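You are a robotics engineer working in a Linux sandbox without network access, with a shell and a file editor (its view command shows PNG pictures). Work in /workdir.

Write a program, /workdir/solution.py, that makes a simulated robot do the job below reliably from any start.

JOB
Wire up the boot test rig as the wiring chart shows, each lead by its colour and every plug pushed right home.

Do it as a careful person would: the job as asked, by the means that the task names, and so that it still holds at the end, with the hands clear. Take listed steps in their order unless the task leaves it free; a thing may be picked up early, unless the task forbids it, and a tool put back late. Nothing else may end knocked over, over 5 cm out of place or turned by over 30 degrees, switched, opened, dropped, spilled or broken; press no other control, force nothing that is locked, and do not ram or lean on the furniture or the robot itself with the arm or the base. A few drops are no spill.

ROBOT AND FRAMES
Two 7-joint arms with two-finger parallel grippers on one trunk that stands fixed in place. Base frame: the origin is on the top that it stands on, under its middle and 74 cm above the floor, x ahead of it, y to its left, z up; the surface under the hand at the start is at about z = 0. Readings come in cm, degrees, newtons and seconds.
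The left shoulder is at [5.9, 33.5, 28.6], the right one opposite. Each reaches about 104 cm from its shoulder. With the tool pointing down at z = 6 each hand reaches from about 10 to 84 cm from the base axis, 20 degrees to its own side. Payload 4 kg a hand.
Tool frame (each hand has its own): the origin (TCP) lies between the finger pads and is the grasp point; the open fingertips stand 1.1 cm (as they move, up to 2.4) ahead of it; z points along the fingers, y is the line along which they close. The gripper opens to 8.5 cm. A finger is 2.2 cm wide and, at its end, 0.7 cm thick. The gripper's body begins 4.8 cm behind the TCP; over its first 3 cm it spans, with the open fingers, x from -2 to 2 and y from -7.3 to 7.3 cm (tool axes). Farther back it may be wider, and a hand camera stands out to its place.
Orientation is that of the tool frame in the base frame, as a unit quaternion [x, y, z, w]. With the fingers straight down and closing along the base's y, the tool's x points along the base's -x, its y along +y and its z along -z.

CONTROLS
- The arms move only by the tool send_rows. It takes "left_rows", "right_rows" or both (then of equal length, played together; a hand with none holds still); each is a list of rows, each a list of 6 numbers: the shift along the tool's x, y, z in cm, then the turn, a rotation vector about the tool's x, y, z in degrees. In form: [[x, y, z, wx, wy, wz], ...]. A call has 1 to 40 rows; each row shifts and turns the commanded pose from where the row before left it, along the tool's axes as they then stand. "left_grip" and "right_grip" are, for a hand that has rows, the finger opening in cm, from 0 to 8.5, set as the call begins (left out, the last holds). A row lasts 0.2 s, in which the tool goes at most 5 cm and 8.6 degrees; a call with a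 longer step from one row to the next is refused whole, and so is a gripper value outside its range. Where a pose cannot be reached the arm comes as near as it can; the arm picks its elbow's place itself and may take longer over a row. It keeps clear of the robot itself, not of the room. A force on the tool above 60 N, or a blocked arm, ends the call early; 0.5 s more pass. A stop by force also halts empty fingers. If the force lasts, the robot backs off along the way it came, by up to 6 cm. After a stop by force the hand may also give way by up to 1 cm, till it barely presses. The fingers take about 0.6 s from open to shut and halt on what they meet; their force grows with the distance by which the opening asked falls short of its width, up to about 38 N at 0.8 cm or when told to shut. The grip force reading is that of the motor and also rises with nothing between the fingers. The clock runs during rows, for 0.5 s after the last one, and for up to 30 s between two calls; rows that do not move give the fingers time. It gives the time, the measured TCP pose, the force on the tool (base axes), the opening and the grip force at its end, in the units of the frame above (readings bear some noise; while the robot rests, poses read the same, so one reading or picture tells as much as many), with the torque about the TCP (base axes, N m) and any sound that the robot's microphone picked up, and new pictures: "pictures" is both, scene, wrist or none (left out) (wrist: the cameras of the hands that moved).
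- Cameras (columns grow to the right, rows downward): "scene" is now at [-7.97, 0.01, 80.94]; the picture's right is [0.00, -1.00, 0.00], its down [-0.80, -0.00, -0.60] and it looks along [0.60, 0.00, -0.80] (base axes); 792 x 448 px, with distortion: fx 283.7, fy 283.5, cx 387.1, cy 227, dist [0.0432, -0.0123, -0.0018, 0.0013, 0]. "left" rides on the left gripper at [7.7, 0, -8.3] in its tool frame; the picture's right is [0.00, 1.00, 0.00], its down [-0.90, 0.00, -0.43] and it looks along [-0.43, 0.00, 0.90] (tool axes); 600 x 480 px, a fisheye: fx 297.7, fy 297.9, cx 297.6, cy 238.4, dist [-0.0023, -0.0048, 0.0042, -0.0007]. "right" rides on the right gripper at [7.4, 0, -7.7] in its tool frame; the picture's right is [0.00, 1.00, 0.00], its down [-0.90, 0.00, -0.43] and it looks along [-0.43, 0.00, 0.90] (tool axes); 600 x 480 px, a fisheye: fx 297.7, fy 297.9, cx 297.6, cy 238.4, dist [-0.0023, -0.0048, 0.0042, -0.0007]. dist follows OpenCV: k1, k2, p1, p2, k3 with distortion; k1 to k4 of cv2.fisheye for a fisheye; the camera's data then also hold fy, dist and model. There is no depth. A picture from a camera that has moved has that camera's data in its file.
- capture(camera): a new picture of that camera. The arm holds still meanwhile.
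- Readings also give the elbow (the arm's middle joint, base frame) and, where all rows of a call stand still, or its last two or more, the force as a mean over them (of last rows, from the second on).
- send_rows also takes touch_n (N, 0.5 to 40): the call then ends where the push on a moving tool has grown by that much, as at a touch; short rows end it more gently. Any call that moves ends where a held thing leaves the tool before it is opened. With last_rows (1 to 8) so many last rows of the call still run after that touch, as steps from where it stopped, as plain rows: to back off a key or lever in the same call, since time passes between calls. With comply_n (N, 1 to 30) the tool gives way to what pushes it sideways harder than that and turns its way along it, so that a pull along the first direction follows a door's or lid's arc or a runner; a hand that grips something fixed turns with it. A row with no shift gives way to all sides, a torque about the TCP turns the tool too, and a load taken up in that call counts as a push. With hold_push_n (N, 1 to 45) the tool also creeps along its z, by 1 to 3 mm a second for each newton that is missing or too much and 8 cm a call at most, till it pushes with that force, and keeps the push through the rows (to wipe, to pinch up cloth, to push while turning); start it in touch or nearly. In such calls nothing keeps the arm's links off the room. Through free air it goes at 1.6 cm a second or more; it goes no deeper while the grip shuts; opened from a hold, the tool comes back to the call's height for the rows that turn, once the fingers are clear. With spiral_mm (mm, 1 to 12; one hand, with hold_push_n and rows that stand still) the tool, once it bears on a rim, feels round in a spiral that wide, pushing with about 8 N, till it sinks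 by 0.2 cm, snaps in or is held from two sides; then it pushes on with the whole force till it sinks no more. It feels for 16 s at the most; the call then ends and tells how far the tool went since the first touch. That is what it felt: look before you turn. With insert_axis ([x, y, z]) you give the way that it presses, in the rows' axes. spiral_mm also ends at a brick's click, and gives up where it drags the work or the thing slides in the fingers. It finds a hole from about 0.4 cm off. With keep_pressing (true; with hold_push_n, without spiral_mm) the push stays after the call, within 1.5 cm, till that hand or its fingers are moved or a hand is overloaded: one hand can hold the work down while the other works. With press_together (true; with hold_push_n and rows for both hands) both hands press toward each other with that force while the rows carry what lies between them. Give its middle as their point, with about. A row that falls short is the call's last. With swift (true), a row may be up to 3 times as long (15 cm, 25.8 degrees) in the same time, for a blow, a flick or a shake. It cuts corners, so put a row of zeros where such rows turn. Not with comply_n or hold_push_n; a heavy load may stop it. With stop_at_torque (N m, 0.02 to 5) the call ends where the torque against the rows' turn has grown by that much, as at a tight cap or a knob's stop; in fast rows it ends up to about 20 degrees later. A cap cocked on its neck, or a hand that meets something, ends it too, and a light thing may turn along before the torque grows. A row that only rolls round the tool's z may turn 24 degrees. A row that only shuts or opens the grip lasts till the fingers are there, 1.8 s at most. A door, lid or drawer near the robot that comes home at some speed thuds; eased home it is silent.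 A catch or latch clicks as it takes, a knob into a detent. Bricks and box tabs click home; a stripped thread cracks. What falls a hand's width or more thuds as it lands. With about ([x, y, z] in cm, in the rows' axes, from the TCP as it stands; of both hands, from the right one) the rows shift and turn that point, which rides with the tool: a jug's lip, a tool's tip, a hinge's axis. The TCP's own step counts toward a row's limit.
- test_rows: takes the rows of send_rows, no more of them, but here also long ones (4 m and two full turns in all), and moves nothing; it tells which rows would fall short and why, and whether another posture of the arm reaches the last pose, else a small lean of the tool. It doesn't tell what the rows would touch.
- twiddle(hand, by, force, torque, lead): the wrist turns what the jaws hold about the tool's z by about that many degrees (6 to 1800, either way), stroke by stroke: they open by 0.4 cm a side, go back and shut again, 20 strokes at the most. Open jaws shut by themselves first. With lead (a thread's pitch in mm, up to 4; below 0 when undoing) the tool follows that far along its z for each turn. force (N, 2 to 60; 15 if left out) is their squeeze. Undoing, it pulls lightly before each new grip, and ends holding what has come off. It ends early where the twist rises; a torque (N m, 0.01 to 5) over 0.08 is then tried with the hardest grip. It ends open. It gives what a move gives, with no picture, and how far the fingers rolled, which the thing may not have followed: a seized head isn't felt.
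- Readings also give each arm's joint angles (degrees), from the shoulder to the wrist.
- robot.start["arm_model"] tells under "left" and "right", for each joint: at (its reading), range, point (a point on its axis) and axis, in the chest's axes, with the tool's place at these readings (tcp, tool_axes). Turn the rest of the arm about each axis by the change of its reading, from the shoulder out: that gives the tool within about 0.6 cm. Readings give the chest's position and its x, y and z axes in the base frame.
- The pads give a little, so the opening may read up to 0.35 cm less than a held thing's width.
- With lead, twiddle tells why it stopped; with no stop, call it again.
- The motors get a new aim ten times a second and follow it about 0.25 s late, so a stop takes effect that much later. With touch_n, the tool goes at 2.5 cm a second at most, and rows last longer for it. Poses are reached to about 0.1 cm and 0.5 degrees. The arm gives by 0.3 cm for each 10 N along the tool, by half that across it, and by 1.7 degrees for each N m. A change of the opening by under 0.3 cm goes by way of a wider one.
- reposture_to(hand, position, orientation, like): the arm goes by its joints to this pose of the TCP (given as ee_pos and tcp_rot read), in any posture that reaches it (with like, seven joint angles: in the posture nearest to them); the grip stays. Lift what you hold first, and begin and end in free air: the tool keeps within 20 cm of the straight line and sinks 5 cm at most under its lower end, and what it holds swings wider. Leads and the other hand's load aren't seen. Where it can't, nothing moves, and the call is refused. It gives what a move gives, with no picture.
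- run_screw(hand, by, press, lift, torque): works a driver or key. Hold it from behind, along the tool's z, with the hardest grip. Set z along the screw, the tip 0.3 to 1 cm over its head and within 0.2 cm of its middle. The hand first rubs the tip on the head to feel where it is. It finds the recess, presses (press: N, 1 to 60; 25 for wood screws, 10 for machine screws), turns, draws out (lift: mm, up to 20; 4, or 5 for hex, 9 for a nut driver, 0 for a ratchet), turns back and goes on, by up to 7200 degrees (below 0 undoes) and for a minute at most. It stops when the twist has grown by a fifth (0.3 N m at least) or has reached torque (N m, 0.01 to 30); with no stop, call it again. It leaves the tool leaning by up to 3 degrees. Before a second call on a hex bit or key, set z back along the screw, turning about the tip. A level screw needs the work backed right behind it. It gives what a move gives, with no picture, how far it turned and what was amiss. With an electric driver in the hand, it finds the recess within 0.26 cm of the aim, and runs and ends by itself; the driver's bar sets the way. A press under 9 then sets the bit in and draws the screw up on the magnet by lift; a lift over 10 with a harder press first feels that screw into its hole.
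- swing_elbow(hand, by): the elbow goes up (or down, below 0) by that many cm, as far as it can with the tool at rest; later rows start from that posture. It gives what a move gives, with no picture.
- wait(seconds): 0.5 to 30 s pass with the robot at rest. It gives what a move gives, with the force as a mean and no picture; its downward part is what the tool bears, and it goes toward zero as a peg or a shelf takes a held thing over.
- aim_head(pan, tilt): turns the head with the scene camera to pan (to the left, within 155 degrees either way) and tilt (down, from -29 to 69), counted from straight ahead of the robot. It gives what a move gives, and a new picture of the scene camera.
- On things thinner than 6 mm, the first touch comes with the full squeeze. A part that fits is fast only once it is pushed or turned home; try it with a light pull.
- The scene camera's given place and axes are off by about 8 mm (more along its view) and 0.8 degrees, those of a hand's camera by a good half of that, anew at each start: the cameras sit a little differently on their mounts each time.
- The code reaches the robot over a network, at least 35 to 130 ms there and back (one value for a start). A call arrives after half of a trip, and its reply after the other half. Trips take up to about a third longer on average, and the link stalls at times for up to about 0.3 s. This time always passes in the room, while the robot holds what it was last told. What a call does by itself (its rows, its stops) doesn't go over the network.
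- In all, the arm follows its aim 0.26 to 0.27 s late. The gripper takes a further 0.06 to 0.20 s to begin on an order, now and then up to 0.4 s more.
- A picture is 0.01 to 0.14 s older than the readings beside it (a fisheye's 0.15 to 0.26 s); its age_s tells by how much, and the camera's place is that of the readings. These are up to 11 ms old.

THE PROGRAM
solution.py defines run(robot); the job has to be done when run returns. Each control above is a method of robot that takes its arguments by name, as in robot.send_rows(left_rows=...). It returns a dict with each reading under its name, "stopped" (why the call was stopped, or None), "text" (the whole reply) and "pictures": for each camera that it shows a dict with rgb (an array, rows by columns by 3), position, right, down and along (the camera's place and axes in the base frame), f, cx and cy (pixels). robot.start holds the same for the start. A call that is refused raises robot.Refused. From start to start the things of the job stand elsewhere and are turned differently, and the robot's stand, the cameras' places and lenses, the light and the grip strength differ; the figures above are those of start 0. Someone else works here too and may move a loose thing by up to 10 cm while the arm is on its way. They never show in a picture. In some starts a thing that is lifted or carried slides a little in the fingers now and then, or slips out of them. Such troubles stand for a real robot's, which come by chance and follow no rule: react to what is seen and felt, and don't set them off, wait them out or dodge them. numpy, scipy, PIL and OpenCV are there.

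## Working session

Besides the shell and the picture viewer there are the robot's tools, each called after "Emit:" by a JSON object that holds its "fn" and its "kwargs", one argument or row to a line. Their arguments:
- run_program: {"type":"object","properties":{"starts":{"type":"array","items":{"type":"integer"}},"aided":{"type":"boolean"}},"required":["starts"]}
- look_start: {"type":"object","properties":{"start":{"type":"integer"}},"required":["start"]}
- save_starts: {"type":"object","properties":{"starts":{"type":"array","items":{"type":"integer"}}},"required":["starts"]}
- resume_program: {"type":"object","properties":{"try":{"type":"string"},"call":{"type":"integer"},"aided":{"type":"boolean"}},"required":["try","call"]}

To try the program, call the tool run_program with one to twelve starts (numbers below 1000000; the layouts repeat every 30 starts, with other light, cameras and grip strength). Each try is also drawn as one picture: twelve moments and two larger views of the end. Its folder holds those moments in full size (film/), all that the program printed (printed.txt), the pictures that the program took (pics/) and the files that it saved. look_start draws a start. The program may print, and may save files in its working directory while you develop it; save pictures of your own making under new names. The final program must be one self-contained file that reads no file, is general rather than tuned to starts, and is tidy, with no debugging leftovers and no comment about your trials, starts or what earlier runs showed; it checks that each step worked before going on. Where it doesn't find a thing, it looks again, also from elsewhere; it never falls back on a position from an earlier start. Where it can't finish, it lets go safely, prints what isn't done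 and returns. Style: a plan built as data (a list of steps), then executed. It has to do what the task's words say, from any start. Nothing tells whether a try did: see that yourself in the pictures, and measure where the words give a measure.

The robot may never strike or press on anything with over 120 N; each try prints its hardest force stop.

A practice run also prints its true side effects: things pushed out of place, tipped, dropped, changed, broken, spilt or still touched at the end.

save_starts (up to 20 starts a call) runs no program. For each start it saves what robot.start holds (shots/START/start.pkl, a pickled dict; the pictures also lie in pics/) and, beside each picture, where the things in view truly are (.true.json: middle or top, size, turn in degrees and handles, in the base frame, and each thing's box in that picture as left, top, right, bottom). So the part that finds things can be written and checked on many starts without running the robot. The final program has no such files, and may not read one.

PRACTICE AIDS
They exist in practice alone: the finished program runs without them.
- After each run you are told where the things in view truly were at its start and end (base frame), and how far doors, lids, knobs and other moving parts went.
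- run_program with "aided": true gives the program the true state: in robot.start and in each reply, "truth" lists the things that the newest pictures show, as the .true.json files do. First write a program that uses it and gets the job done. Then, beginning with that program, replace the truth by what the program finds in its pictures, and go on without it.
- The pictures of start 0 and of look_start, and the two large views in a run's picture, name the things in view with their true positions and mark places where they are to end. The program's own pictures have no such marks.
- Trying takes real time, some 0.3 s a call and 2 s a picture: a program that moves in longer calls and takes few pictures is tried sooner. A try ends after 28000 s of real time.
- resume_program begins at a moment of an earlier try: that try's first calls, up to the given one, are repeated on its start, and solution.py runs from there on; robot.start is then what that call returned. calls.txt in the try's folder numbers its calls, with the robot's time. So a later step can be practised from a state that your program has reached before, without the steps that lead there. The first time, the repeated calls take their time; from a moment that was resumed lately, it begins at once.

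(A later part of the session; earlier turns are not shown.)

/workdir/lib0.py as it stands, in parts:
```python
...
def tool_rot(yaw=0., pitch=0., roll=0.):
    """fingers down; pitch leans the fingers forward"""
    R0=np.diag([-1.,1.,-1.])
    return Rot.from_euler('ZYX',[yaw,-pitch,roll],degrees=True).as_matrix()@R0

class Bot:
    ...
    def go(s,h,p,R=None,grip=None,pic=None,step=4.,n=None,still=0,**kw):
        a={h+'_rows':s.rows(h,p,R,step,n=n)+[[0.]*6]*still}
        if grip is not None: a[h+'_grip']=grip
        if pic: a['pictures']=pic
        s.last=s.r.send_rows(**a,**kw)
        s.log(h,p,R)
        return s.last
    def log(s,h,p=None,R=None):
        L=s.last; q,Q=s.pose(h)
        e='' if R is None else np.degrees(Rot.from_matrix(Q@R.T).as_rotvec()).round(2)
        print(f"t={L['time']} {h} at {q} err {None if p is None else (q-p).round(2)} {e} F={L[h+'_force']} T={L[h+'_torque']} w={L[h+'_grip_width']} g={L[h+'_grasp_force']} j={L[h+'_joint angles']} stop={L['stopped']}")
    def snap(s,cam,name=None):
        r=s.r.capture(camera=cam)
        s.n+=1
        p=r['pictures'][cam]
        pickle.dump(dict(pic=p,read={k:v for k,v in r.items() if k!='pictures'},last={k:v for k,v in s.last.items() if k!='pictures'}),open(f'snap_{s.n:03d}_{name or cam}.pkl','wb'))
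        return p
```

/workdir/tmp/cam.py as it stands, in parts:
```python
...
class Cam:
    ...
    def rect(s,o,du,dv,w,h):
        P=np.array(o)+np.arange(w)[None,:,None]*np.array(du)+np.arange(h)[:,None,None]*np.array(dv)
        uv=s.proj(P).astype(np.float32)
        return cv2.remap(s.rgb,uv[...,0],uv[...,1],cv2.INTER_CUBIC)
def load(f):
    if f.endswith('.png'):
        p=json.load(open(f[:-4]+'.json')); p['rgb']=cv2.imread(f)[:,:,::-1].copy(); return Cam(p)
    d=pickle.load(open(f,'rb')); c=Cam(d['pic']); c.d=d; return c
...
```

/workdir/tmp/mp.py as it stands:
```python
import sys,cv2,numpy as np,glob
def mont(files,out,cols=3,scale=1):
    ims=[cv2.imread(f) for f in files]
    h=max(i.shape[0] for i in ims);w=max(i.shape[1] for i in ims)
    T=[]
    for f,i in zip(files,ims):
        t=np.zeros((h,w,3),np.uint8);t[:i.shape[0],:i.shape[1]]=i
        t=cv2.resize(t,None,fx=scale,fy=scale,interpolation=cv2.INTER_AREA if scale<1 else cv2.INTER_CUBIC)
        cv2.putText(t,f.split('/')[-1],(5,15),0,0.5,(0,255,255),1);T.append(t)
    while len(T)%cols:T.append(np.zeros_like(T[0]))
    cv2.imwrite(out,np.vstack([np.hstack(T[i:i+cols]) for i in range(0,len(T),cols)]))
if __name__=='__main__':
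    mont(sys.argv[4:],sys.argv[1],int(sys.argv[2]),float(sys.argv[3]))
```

View /workdir/tmp/a.png

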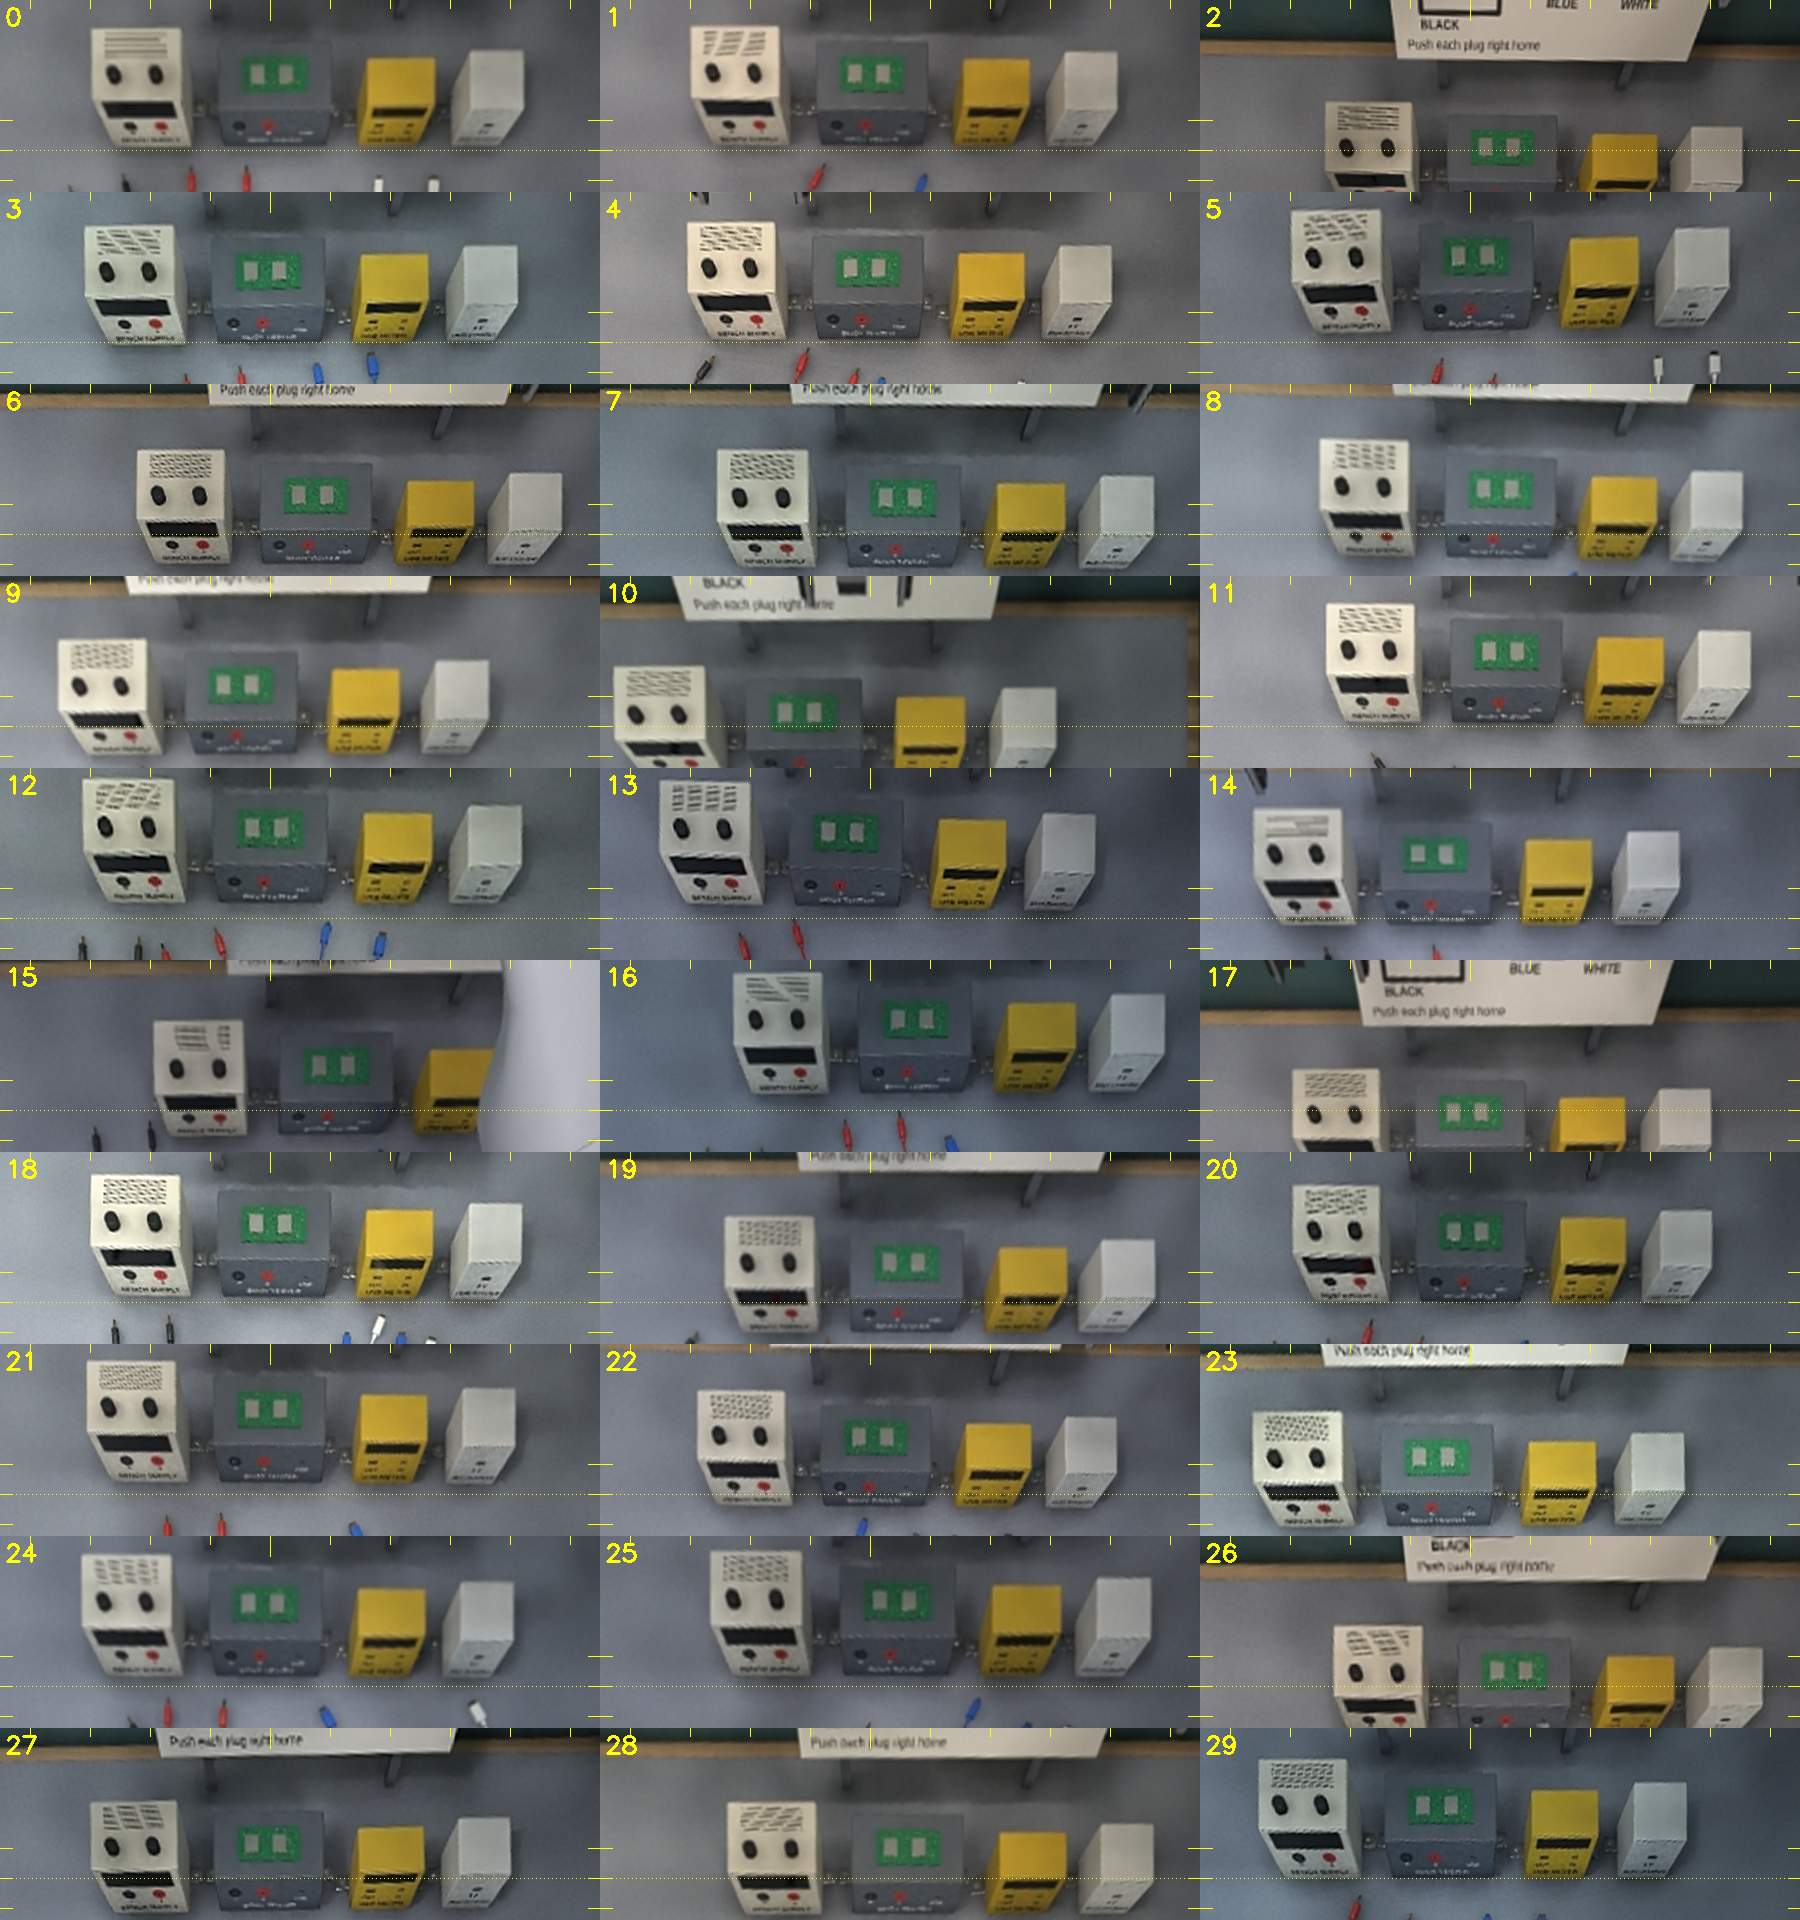

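View /workdir/runs/004_start0/film.png

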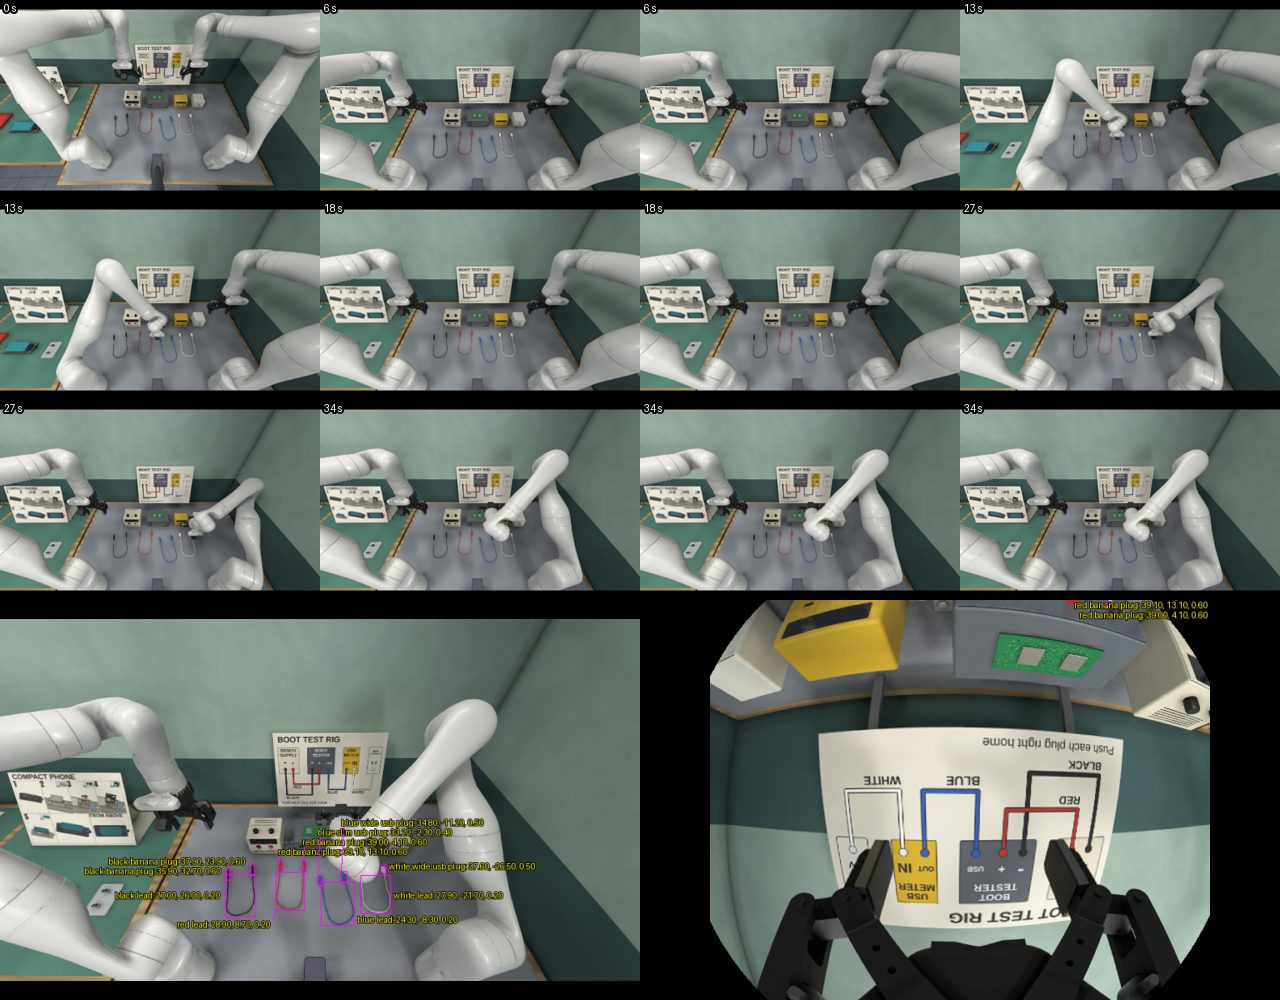

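```bash
cd /workdir; ls runs/004_start0/film; cat > tmp/kin.py <<'E'
import numpy as np,pickle
from scipy.spatial.transform import Rotation as Rot
d=pickle.load(open('/workdir/shots/0/start.pkl','rb'))
for h in ('left','right'):
    m=d['arm_model'][h]; P=np.array(m['point'])
    print(h,np.linalg.norm(P[3]-P[1]),np.linalg.norm(P[5]-P[3]),np.linalg.norm(np.array(m['tcp'])-P[5]))
    for q4 in (2,20,30,135,140,145):
        w=P[3]+Rot.from_rotvec(np.array(m['axis'][3])*np.radians(q4-m['at'][3])).apply(P[5]-P[3])
        print(q4,np.linalg.norm(w-P[1]))
E
python3 tmp/kin.py
```

```text
00_0s.png
01_6s.png
02_6s.png
03_13s.png
04_13s.png
05_18s.png
06_18s.png
07_27s.png
08_27s.png
09_34s.png
10_34s.png
11_34s.png
left 42.079023277637994 31.444067803005385 30.950008077543373
2 73.5014069307921
20 72.35434801664803
30 70.96086459677954
135 29.45221233960766
140 26.711001349881695
145 23.981138258646983
right 42.08731519115944 31.445331927012635 30.95002100160838
2 73.5099879330384
20 72.35177939104943
30 70.9522060836443
135 29.400330661772287
140 26.659384414434143
145 23.93043586069298
```

```bash
cd /workdir; cat > main.py <<'E'
def run(robot):
    b=Bot(robot)
    b.go('right',[40,-40,30],tool_rot())
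    b.go('left',[38,10,15],tool_rot())
    for i in range(3):
        b.last=robot.wait(seconds=0.5); b.log('left',[38,10,15],tool_rot())
    for y,yaw,pitch,roll,x,z in [(18,0,10,0,41,9),(18,0,20,0,42,7),(10,0,25,0,41,7),(10,25,20,0,41,8),(8,-25,20,0,41,8),(2,0,20,20,41,9),(2,0,20,-20,41,9),(2,0,30,0,42,6),(-5,0,30,0,42,6),(-5,0,0,0,38,10),(-12,0,25,0,40,8),(-18.5,0,25,0,42,6),(-25,0,20,0,41,7),(-31,0,15,0,42,6)]:
        b.go('left',[x,y,z],tool_rot(yaw,pitch,roll),still=4); b.snap('left')
    b.go('left',[40,0,25],tool_rot())
    b.go('left',[40,40,30],tool_rot())
    b.go('right',[38,-10,15],tool_rot())
    for y,yaw,pitch,roll,x,z in [(-26,0,10,0,41,9),(-18.5,0,20,0,42,7),(-10,0,25,0,41,7),(-10,25,20,0,41,8),(-8,-25,20,0,41,8),(-2,0,20,20,41,9),(-2,0,20,-20,41,9),(-2,0,30,0,42,6),(3,0,30,0,42,6),(5,0,0,0,38,10),(12,0,25,0,40,8),(18.5,0,25,0,42,6)]:
        b.go('right',[x,y,z],tool_rot(yaw,pitch,roll),still=4); b.snap('right')
    b.go('right',[38,0,15],tool_rot(),still=3)
    for g in (3,1.2,0):
        b.go('right',[38,0,15],tool_rot(),grip=g,still=5); b.snap('right')
E
cat lib0.py main.py > solution.py
```

```text
(no output)
```

Emit:
{"fn": "run_program", "kwargs": {
  "starts": [0]
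}}

```text
start 0: the program ran to its end; ended at 87 s after 67 calls; force stops 0; side effects: none; picture: runs/005_start0/film.png
truly, at the start (base frame, cm): black lead middle [27.0, 26.0, 0.2]; black banana plug middle [35.9, 32.7, 0.6], turned -77.0 degrees; black banana plug middle [37.9, 23.9, 0.6], turned -77.0 degrees; red lead middle [28.9, 8.7, 0.2]; red banana plug middle [39.1, 13.1, 0.6], turned -90.0 degrees; red banana plug middle [39.0, 4.1, 0.6], turned -90.0 degrees; blue lead middle [24.3, -8.3, 0.2]; blue slim usb plug middle [33.2, -2.3, 0.4], turned -81.0 degrees; blue wide usb plug middle [34.8, -11.2, 0.5], turned -81.0 degrees; white lead middle [27.9, -21.7, 0.2]; white slim usb plug middle [37.7, -17.5, 0.4], turned -92.0 degrees; white wide usb plug middle [37.6, -26.5, 0.5], turned -92.0 degrees
truly, at the end (base frame, cm): black lead middle [27.0, 26.0, 0.2]; black banana plug middle [35.9, 32.7, 0.6], turned -77.0 degrees; black banana plug middle [37.9, 23.9, 0.6], turned -77.0 degrees; red lead middle [28.9, 8.7, 0.2]; red banana plug middle [39.1, 13.1, 0.6], turned -90.0 degrees; red banana plug middle [39.0, 4.1, 0.6], turned -90.0 degrees; blue lead middle [24.3, -8.3, 0.2]; blue slim usb plug middle [33.2, -2.3, 0.4], turned -81.0 degrees; blue wide usb plug middle [34.8, -11.2, 0.5], turned -81.0 degrees; white lead middle [27.9, -21.7, 0.2]; white slim usb plug middle [37.7, -17.5, 0.4], turned -92.0 degrees; white wide usb plug middle [37.6, -26.5, 0.5], turned -92.0 degrees
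 128.3, 87.0, 34.3, 52.1] stop=None
t=59.2 right at [ 40.86 -10.15   8.07] err [-0.14 -0.15  0.07] [-0.02 -0.3   0.08] F=[-0.5, -0.6, 0.8] T=[0.01, 0.02, -0.01] w=8.52 g=0.0 j=[9.4, 32.3, -35.8, 129.6, 85.2, 22.7, 87.0] stop=None
t=62.3 right at [40.94 -8.05  7.95] err [-0.06 -0.05 -0.05] [0.32 0.12 0.07] F=[0.7, 0.1, 0.2] T=[-0.01, 0.0, -0.01] w=8.52 g=0.0 j=[26.4, 37.3, -32.0, 115.7, 60.7, 44.8, 53.3] stop=None
t=65.1 right at [41.05 -2.17  8.72] err [ 0.05 -0.17 -0.28] [-0.02 -0.01  0.09] F=[0.4, 0.2, 0.3] T=[-0.03, -0.02, 0.01] w=8.52 g=0.0 j=[11.3, 35.7, -37.5, 127.9, 111.5, 17.9, 37.5] stop=None
t=68.1 right at [41.01 -1.88  9.18] err [0.01 0.12 0.18] [ 0.01  0.23 -0.02] F=[-0.2, 0.4, 0.0] T=[0.05, 0.02, -0.02] w=8.52 g=0.0 j=[40.3, 45.8, -29.9, 96.2, 52.4, 66.8, 79.9] stop=None
t=70.5 right at [41.99 -2.01  5.92] err [-0.01 -0.01 -0.08] [-0.35 -0.13 -0.45] F=[-0.2, 0.2, 0.4] T=[0.01, -0.04, 0.04] w=8.52 g=0.1 j=[44.4, 39.3, -17.1, 120.1, 85.6, 35.7, 45.0] stop=None
t=72.3 right at [42.01  3.33  6.08] err [0.01 0.33 0.08] [ 0.19 -0.13  0.17] F=[0.0, -0.3, -0.4] T=[0.01, -0.01, 0.0] w=8.52 g=0.2 j=[47.1, 42.2, -19.3, 111.8, 78.1, 39.4, 51.8] stop=None
t=74.8 right at [38.01  4.72  9.99] err [ 0.01 -0.28 -0.01] [0.23 0.11 0.  ] F=[0.0, 0.0, -0.5] T=[0.0, 0.01, 0.0] w=8.52 g=0.0 j=[21.8, 48.1, -48.1, 92.3, 40.4, 58.3, 97.5] stop=None
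t=77.1 right at [40.12 12.15  7.9 ] err [ 0.12  0.15 -0.1 ] [-0.39 -0.07  0.15] F=[0.4, -0.7, 0.3] T=[0.01, 0.0, 0.01] w=8.52 g=0.1 j=[46.7, 47.7, -30.3, 93.7, 63.1, 52.2, 68.8] stop=None
t=79.0 right at [42.1  18.41  5.92] err [ 0.1  -0.09 -0.08] [0.2  0.04 0.16] F=[-0.4, -0.9, 1.0] T=[0.0, -0.01, -0.02] w=8.52 g=0.0 j=[49.9, 55.5, -29.9, 79.9, 61.8, 55.7, 73.9] stop=None
t=81.4 right at [38.08  0.08 15.3 ] err [0.08 0.08 0.3 ] [ 0.   -0.34 -0.11] F=[-0.1, 0.8, 0.7] T=[0.02, 0.0, -0.01] w=8.52 g=0.1 j=[14.7, 39.9, -50.7, 96.0, 34.9, 61.0, 103.4] stop=None
t=83.2 right at [37.9  -0.05 15.04] err [-0.1  -0.05  0.04] [ 0.    0.46 -0.11] F=[0.2, 0.1, -0.1] T=[0.05, 0.01, -0.01] w=3.02 g=0.1 j=[14.5, 40.3, -50.8, 96.1, 34.6, 60.9, 103.7] stop=None
t=85.1 right at [37.86 -0.04 14.94] err [-0.14 -0.04 -0.06] [ 0.   -0.11 -0.11] F=[0.8, -0.1, -0.2] T=[-0.02, 0.0, -0.02] w=1.15 g=0.0 j=[14.7, 40.1, -50.6, 96.6, 35.0, 60.4, 103.2] stop=None
t=87.0 right at [38.   -0.05 15.05] err [ 0.   -0.05  0.05] [ 0.   -0.11 -0.11] F=[-0.7, -0.3, -0.8] T=[-0.02, -0.02, -0.02] w=0.0 g=30.3 j=[14.7, 40.1, -50.6, 96.3, 34.9, 60.6, 103.4] stop=None
```

```bash
cd /workdir; d=$(ls -d runs/*/ | tail -1); echo $d; cut -c1-230 $d/printed.txt;  python3 tmp/mp.py tmp/a.png 6 0.5 $(ls $d/pics/*left.png | tail -14) $(ls $d/pics/*right.png | tail -15)
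```

```text
runs/005_start0/
t=1.8 right at [ 40.21 -39.98  30.07] err [0.21 0.02 0.07] [ 0.23 -0.34  0.  ] F=[-1.0, 0.2, -0.1] T=[0.03, 0.01, -0.01] w=8.52 g=0.0 j=[-70.1, 23.0, -79.9, 99.3, 23.1, 77.2, 165.8] stop=None
t=3.4 left at [38.   10.13 14.93] err [ 0.    0.13 -0.07] [0.11 0.11 0.  ] F=[0.4, -0.2, 0.9] T=[-0.02, -0.02, 0.0] w=8.51 g=0.1 j=[5.2, 29.7, -42.7, 108.9, 25.5, 51.4, 119.4] stop=None
t=4.5 left at [38.   10.13 14.94] err [ 0.    0.13 -0.06] [0. 0. 0.] F=[-0.1, -0.3, -0.7] T=[-0.03, -0.01, -0.01] w=8.51 g=0.0 j=[5.0, 29.6, -42.8, 109.1, 25.5, 51.2, 119.5] stop=None
t=5.5 left at [38.   10.13 14.94] err [ 0.    0.13 -0.06] [0. 0. 0.] F=[0.2, 1.0, 0.6] T=[0.04, -0.03, 0.0] w=8.51 g=0.0 j=[5.0, 29.6, -42.8, 109.1, 25.5, 51.2, 119.5] stop=None
t=6.6 left at [38.   10.13 14.94] err [ 0.    0.13 -0.06] [0. 0. 0.] F=[1.0, 0.1, 0.1] T=[0.0, -0.01, 0.0] w=8.51 g=0.1 j=[5.0, 29.6, -42.8, 109.1, 25.5, 51.2, 119.5] stop=None
t=8.6 left at [40.85 17.6   9.14] err [-0.15 -0.4   0.14] [0.   0.02 0.  ] F=[0.6, 0.2, -0.3] T=[0.01, 0.01, -0.03] w=8.51 g=0.1 j=[4.3, 28.4, -30.7, 124.5, 43.3, 28.6, 111.1] stop=None
t=10.9 left at [42.07 18.22  7.03] err [0.07 0.22 0.03] [ 0.   -0.04  0.  ] F=[-0.3, 0.2, 0.3] T=[0.0, 0.01, 0.01] w=8.51 g=0.1 j=[38.8, 27.6, 11.5, 134.2, 76.2, 4.5, 75.2] stop=None
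t=13.0 left at [41.07 10.22  6.78] err [ 0.07  0.22 -0.22] [-0.14  0.18  0.09] F=[0.3, -1.0, 0.3] T=[0.01, -0.01, 0.02] w=8.51 g=0.1 j=[65.6, 32.7, 26.7, 131.0, 70.7, 3.4, 64.9] stop=None
t=15.3 left at [41.1   9.78  7.99] err [ 0.1  -0.22 -0.01] [ 0.28 -0.    0.04] F=[-0.5, -0.3, 0.2] T=[0.01, 0.01, 0.0] w=8.51 g=0.0 j=[47.9, 31.7, 0.8, 118.5, 40.4, 29.9, 72.4] stop=None
t=18.4 left at [40.87  8.    8.1 ] err [-0.13  0.    0.1 ] [ 0.11 -0.32  0.05] F=[0.0, -0.1, -1.2] T=[-0.01, 0.0, -0.02] w=8.51 g=0.0 j=[33.0, 28.2, -8.0, 127.8, 63.0, 9.9, 104.4] stop=None
t=21.1 left at [40.97  2.01  8.99] err [-0.03  0.01 -0.01] [-0.22  0.   -0.06] F=[1.1, -0.2, 0.5] T=[0.02, 0.0, 0.0] w=8.51 g=0.1 j=[52.7, 42.1, -9.5, 97.3, 40.2, 57.3, 89.0] stop=None
t=23.9 left at [41.15  2.08  9.03] err [0.15 0.08 0.03] [ 0.14  0.32 -0.13] F=[1.2, -0.2, -0.1] T=[0.01, 0.01, 0.01] w=8.51 g=0.1 j=[43.8, 28.9, 7.0, 128.4, 58.3, -8.8, 85.4] stop=None
t=26.1 left at [42.02  1.98  6.01] err [ 0.02 -0.02  0.01] [-0.03 -0.38  0.11] F=[0.2, 0.4, 0.7] T=[0.0, 0.02, -0.02] w=8.51 g=0.1 j=[80.0, 40.9, 33.1, 121.8, 41.3, 6.3, 82.3] stop=None
t=28.0 left at [42.21 -5.01  6.22] err [ 0.21 -0.01  0.22] [-0.14  0.09  0.08] F=[0.9, 0.0, 0.2] T=[0.01, -0.01, 0.01] w=8.51 g=0.0 j=[77.0, 42.6, 23.3, 109.6, 34.9, 18.5, 86.3] stop=None
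t=30.5 left at [37.86 -5.15  9.93] err [-0.14 -0.15 -0.07] [ 0.23 -0.11 -0.23] F=[0.0, 0.0, -0.1] T=[0.0, -0.03, -0.01] w=8.51 g=0.0 j=[41.9, 39.3, -13.1, 92.5, 11.0, 49.6, 120.9] stop=None
t=32.8 left at [ 39.89 -11.81   7.95] err [-0.11  0.19 -0.05] [-0.05  0.04  0.22] F=[-0.3, 0.2, -0.9] T=[0.01, -0.01, 0.03] w=8.51 g=0.0 j=[70.3, 42.7, 8.6, 95.9, 30.2, 34.4, 91.1] stop=None
t=34.6 left at [ 41.95 -18.59   6.  ] err [-0.05 -0.09  0.  ] [-0.06  0.18 -0.25] F=[0.4, -0.2, 0.2] T=[0.02, 0.01, -0.01] w=8.51 g=0.0 j=[68.7, 51.2, 5.3, 80.4, 28.4, 41.4, 94.1] stop=None
t=36.5 left at [ 40.98 -24.82   6.88] err [-0.02  0.18 -0.12] [-0.13 -0.04  0.09] F=[0.0, -0.3, -0.2] T=[0.02, -0.03, -0.02] w=8.51 g=0.1 j=[67.3, 57.1, 0.7, 62.4, 22.0, 54.4, 101.0] stop=None
t=39.4 left at [ 42.   -31.09   5.97] err [ 0.   -0.09 -0.03] [ 0.24 -0.06 -0.08] F=[-0.8, -0.4, 0.1] T=[-0.01, 0.01, -0.01] w=8.51 g=0.1 j=[70.0, 69.6, 14.5, 34.4, 0.2, 70.4, 114.4] stop=None
t=42.1 left at [40.15 -0.27 25.21] err [ 0.15 -0.27  0.21] [-0.46  0.11  0.  ] F=[-0.3, 1.0, -1.0] T=[0.0, 0.04, -0.01] w=8.51 g=0.1 j=[51.3, 25.1, 11.4, 84.7, -5.6, 70.4, 140.8] stop=None
t=46.1 left at [40.1  40.27 30.07] err [0.1  0.27 0.07] [ 0.23 -0.23 -0.11] F=[0.5, 0.4, -0.2] T=[-0.08, 0.06, 0.01] w=8.51 g=0.1 j=[-64.4, 15.7, -65.6, 99.4, 15.1, 74.4, 175.6] stop=None
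t=49.3 right at [37.97 -9.96 14.9 ] err [-0.03  0.04 -0.1 ] [ 0.   -0.11  0.  ] F=[0.1, 0.5, 0.3] T=[0.04, -0.01, 0.01] w=8.52 g=0.0 j=[-2.3, 35.1, -56.3, 108.8, 35.5, 55.5, 109.5] stop=None
t=52.4 right at [ 40.81 -26.22   9.  ] err [-0.19 -0.22  0.  ] [0.   0.13 0.  ] F=[-0.1, 0.3, 0.6] T=[-0.01, 0.03, 0.01] w=8.52 g=0.0 j=[-21.5, 30.6, -45.9, 129.5, 55.9, 30.1, 111.8] stop=None
t=54.9 right at [ 41.93 -18.5    6.7 ] err [-0.07  0.   -0.3 ] [0.11 0.08 0.02] F=[-0.8, 0.6, 0.4] T=[0.02, -0.01, -0.01] w=8.52 g=0.1 j=[9.7, 31.0, -26.1, 133.7, 90.5, 22.9, 62.7] stop=None
t=56.9 right at [41.16 -9.68  7.39] err [0.16 0.32 0.39] [-0.31  0.18 -0.19] F=[0.5, -1.3, 0.8] T=[0.01, 0.0, 0.01] w=8.52 g=0.1 j=[24.8, 34.3, -29.4, 128.3, 87.0, 34.3, 52.1] stop=None
t=59.2 right at [ 40.86 -10.15   8.07] err [-0.14 -0.15  0.07] [-0.02 -0.3   0.08] F=[-0.5, -0.6, 0.8] T=[0.01, 0.02, -0.01] w=8.52 g=0.0 j=[9.4, 32.3, -35.8, 129.6, 85.2, 22.7, 87.0] stop=None
t=62.3 right at [40.94 -8.05  7.95] err [-0.06 -0.05 -0.05] [0.32 0.12 0.07] F=[0.7, 0.1, 0.2] T=[-0.01, 0.0, -0.01] w=8.52 g=0.0 j=[26.4, 37.3, -32.0, 115.7, 60.7, 44.8, 53.3] stop=None
t=65.1 right at [41.05 -2.17  8.72] err [ 0.05 -0.17 -0.28] [-0.02 -0.01  0.09] F=[0.4, 0.2, 0.3] T=[-0.03, -0.02, 0.01] w=8.52 g=0.0 j=[11.3, 35.7, -37.5, 127.9, 111.5, 17.9, 37.5] stop=None
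t=68.1 right at [41.01 -1.88  9.18] err [0.01 0.12 0.18] [ 0.01  0.23 -0.02] F=[-0.2, 0.4, 0.0] T=[0.05, 0.02, -0.02] w=8.52 g=0.0 j=[40.3, 45.8, -29.9, 96.2, 52.4, 66.8, 79.9] stop=None
t=70.5 right at [41.99 -2.01  5.92] err [-0.01 -0.01 -0.08] [-0.35 -0.13 -0.45] F=[-0.2, 0.2, 0.4] T=[0.01, -0.04, 0.04] w=8.52 g=0.1 j=[44.4, 39.3, -17.1, 120.1, 85.6, 35.7, 45.0] stop=None
t=72.3 right at [42.01  3.33  6.08] err [0.01 0.33 0.08] [ 0.19 -0.13  0.17] F=[0.0, -0.3, -0.4] T=[0.01, -0.01, 0.0] w=8.52 g=0.2 j=[47.1, 42.2, -19.3, 111.8, 78.1, 39.4, 51.8] stop=None
t=74.8 right at [38.01  4.72  9.99] err [ 0.01 -0.28 -0.01] [0.23 0.11 0.  ] F=[0.0, 0.0, -0.5] T=[0.0, 0.01, 0.0] w=8.52 g=0.0 j=[21.8, 48.1, -48.1, 92.3, 40.4, 58.3, 97.5] stop=None
t=77.1 right at [40.12 12.15  7.9 ] err [ 0.12  0.15 -0.1 ] [-0.39 -0.07  0.15] F=[0.4, -0.7, 0.3] T=[0.01, 0.0, 0.01] w=8.52 g=0.1 j=[46.7, 47.7, -30.3, 93.7, 63.1, 52.2, 68.8] stop=None
t=79.0 right at [42.1  18.41  5.92] err [ 0.1  -0.09 -0.08] [0.2  0.04 0.16] F=[-0.4, -0.9, 1.0] T=[0.0, -0.01, -0.02] w=8.52 g=0.0 j=[49.9, 55.5, -29.9, 79.9, 61.8, 55.7, 73.9] stop=None
t=81.4 right at [38.08  0.08 15.3 ] err [0.08 0.08 0.3 ] [ 0.   -0.34 -0.11] F=[-0.1, 0.8, 0.7] T=[0.02, 0.0, -0.01] w=8.52 g=0.1 j=[14.7, 39.9, -50.7, 96.0, 34.9, 61.0, 103.4] stop=None
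t=83.2 right at [37.9  -0.05 15.04] err [-0.1  -0.05  0.04] [ 0.    0.46 -0.11] F=[0.2, 0.1, -0.1] T=[0.05, 0.01, -0.01] w=3.02 g=0.1 j=[14.5, 40.3, -50.8, 96.1, 34.6, 60.9, 103.7] stop=None
t=85.1 right at [37.86 -0.04 14.94] err [-0.14 -0.04 -0.06] [ 0.   -0.11 -0.11] F=[0.8, -0.1, -0.2] T=[-0.02, 0.0, -0.02] w=1.15 g=0.0 j=[14.7, 40.1, -50.6, 96.6, 35.0, 60.4, 103.2] stop=None
t=87.0 right at [38.   -0.05 15.05] err [ 0.   -0.05  0.05] [ 0.   -0.11 -0.11] F=[-0.7, -0.3, -0.8] T=[-0.02, -0.02, -0.02] w=0.0 g=30.3 j=[14.7, 40.1, -50.6, 96.3, 34.9, 60.6, 103.4] stop=None
```

View /workdir/tmp/a.png

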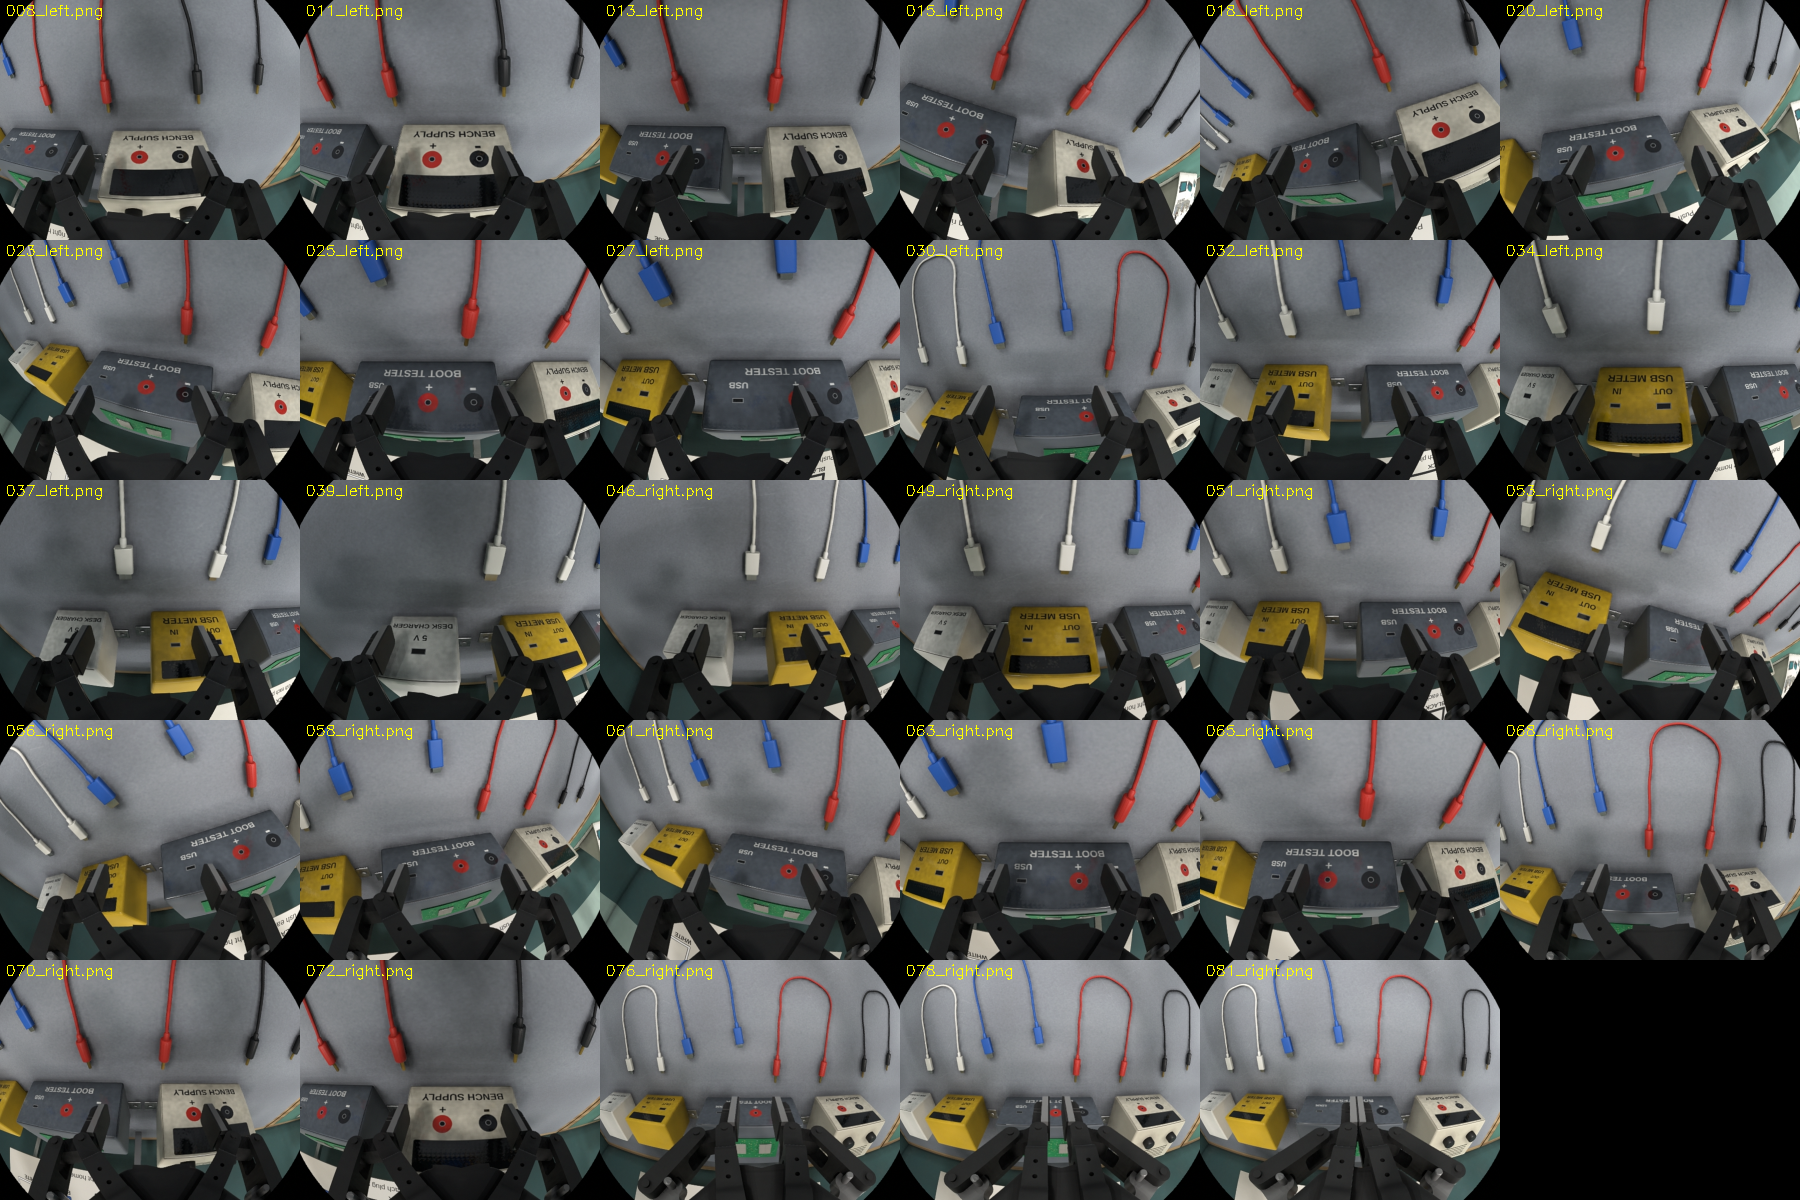

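```bash
cd /workdir; cat > tmp/t3.py <<'E'
import sys; sys.path.insert(0,'tmp')
from cam import *
from scipy.spatial.transform import Rotation as Rot
F=sorted(glob.glob('runs/005_start0/snap*.pkl'))
C=[load(f) for f in F]
for f,c in list(zip(F,C))[::3]:
    h='left' if 'left' in f else 'right'
    L=c.d['last']; R=Rot.from_quat(L[h+'_tcp_rot']).as_matrix(); p=np.array(L[h+'_ee_pos'])
    print(h,(R.T@(c.o-p)).round(2),Rot.from_matrix(R.T@c.R).as_euler('YXZ',degrees=True).round(2))
k=30
T=[]
for i in (1,7,8,11,13,15,21,25):
    im=C[i].rect([45.15,26,10],[0,-1/k,0],[0,0,-1/k],63*k,int(10.5*k))[:,:,::-1].copy()
    for y in range(-36,26): cv2.line(im,((26-y)*k,0),((26-y)*k,6 if y%5 else 15),(0,255,255),1)
    for z in range(0,10): cv2.line(im,(0,(10-z)*k),(6 if z%5 else 15,(10-z)*k),(0,255,255),1)
    T.append(im)
cv2.imwrite('tmp/a.png',np.vstack(T[:5]))
E
python3 tmp/t3.py
```

```text
left [ 7.7   0.02 -8.36] [-2.551e+01  1.000e-02  9.006e+01]
left [ 7.71  0.07 -8.36] [-25.53   0.1   90.1 ]
left [ 7.69 -0.01 -8.35] [-25.45   0.12  90.02]
left [ 7.7   0.03 -8.36] [-2.546e+01  4.000e-02  8.997e+01]
left [ 7.68  0.02 -8.35] [-2.547e+01  8.000e-02  9.003e+01]
right [ 7.36  0.05 -7.67] [-2.547e+01  8.000e-02  9.006e+01]
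right [ 7.41  0.03 -7.67] [-2.552e+01  2.000e-02  9.003e+01]
right [ 7.33  0.03 -7.65] [-2.550e+01 -3.000e-02  9.001e+01]
right [ 7.35  0.03 -7.69] [-2.551e+01  2.000e-02  9.005e+01]
right [ 7.35  0.05 -7.67] [-2.550e+01 -2.000e-02  9.003e+01]
```

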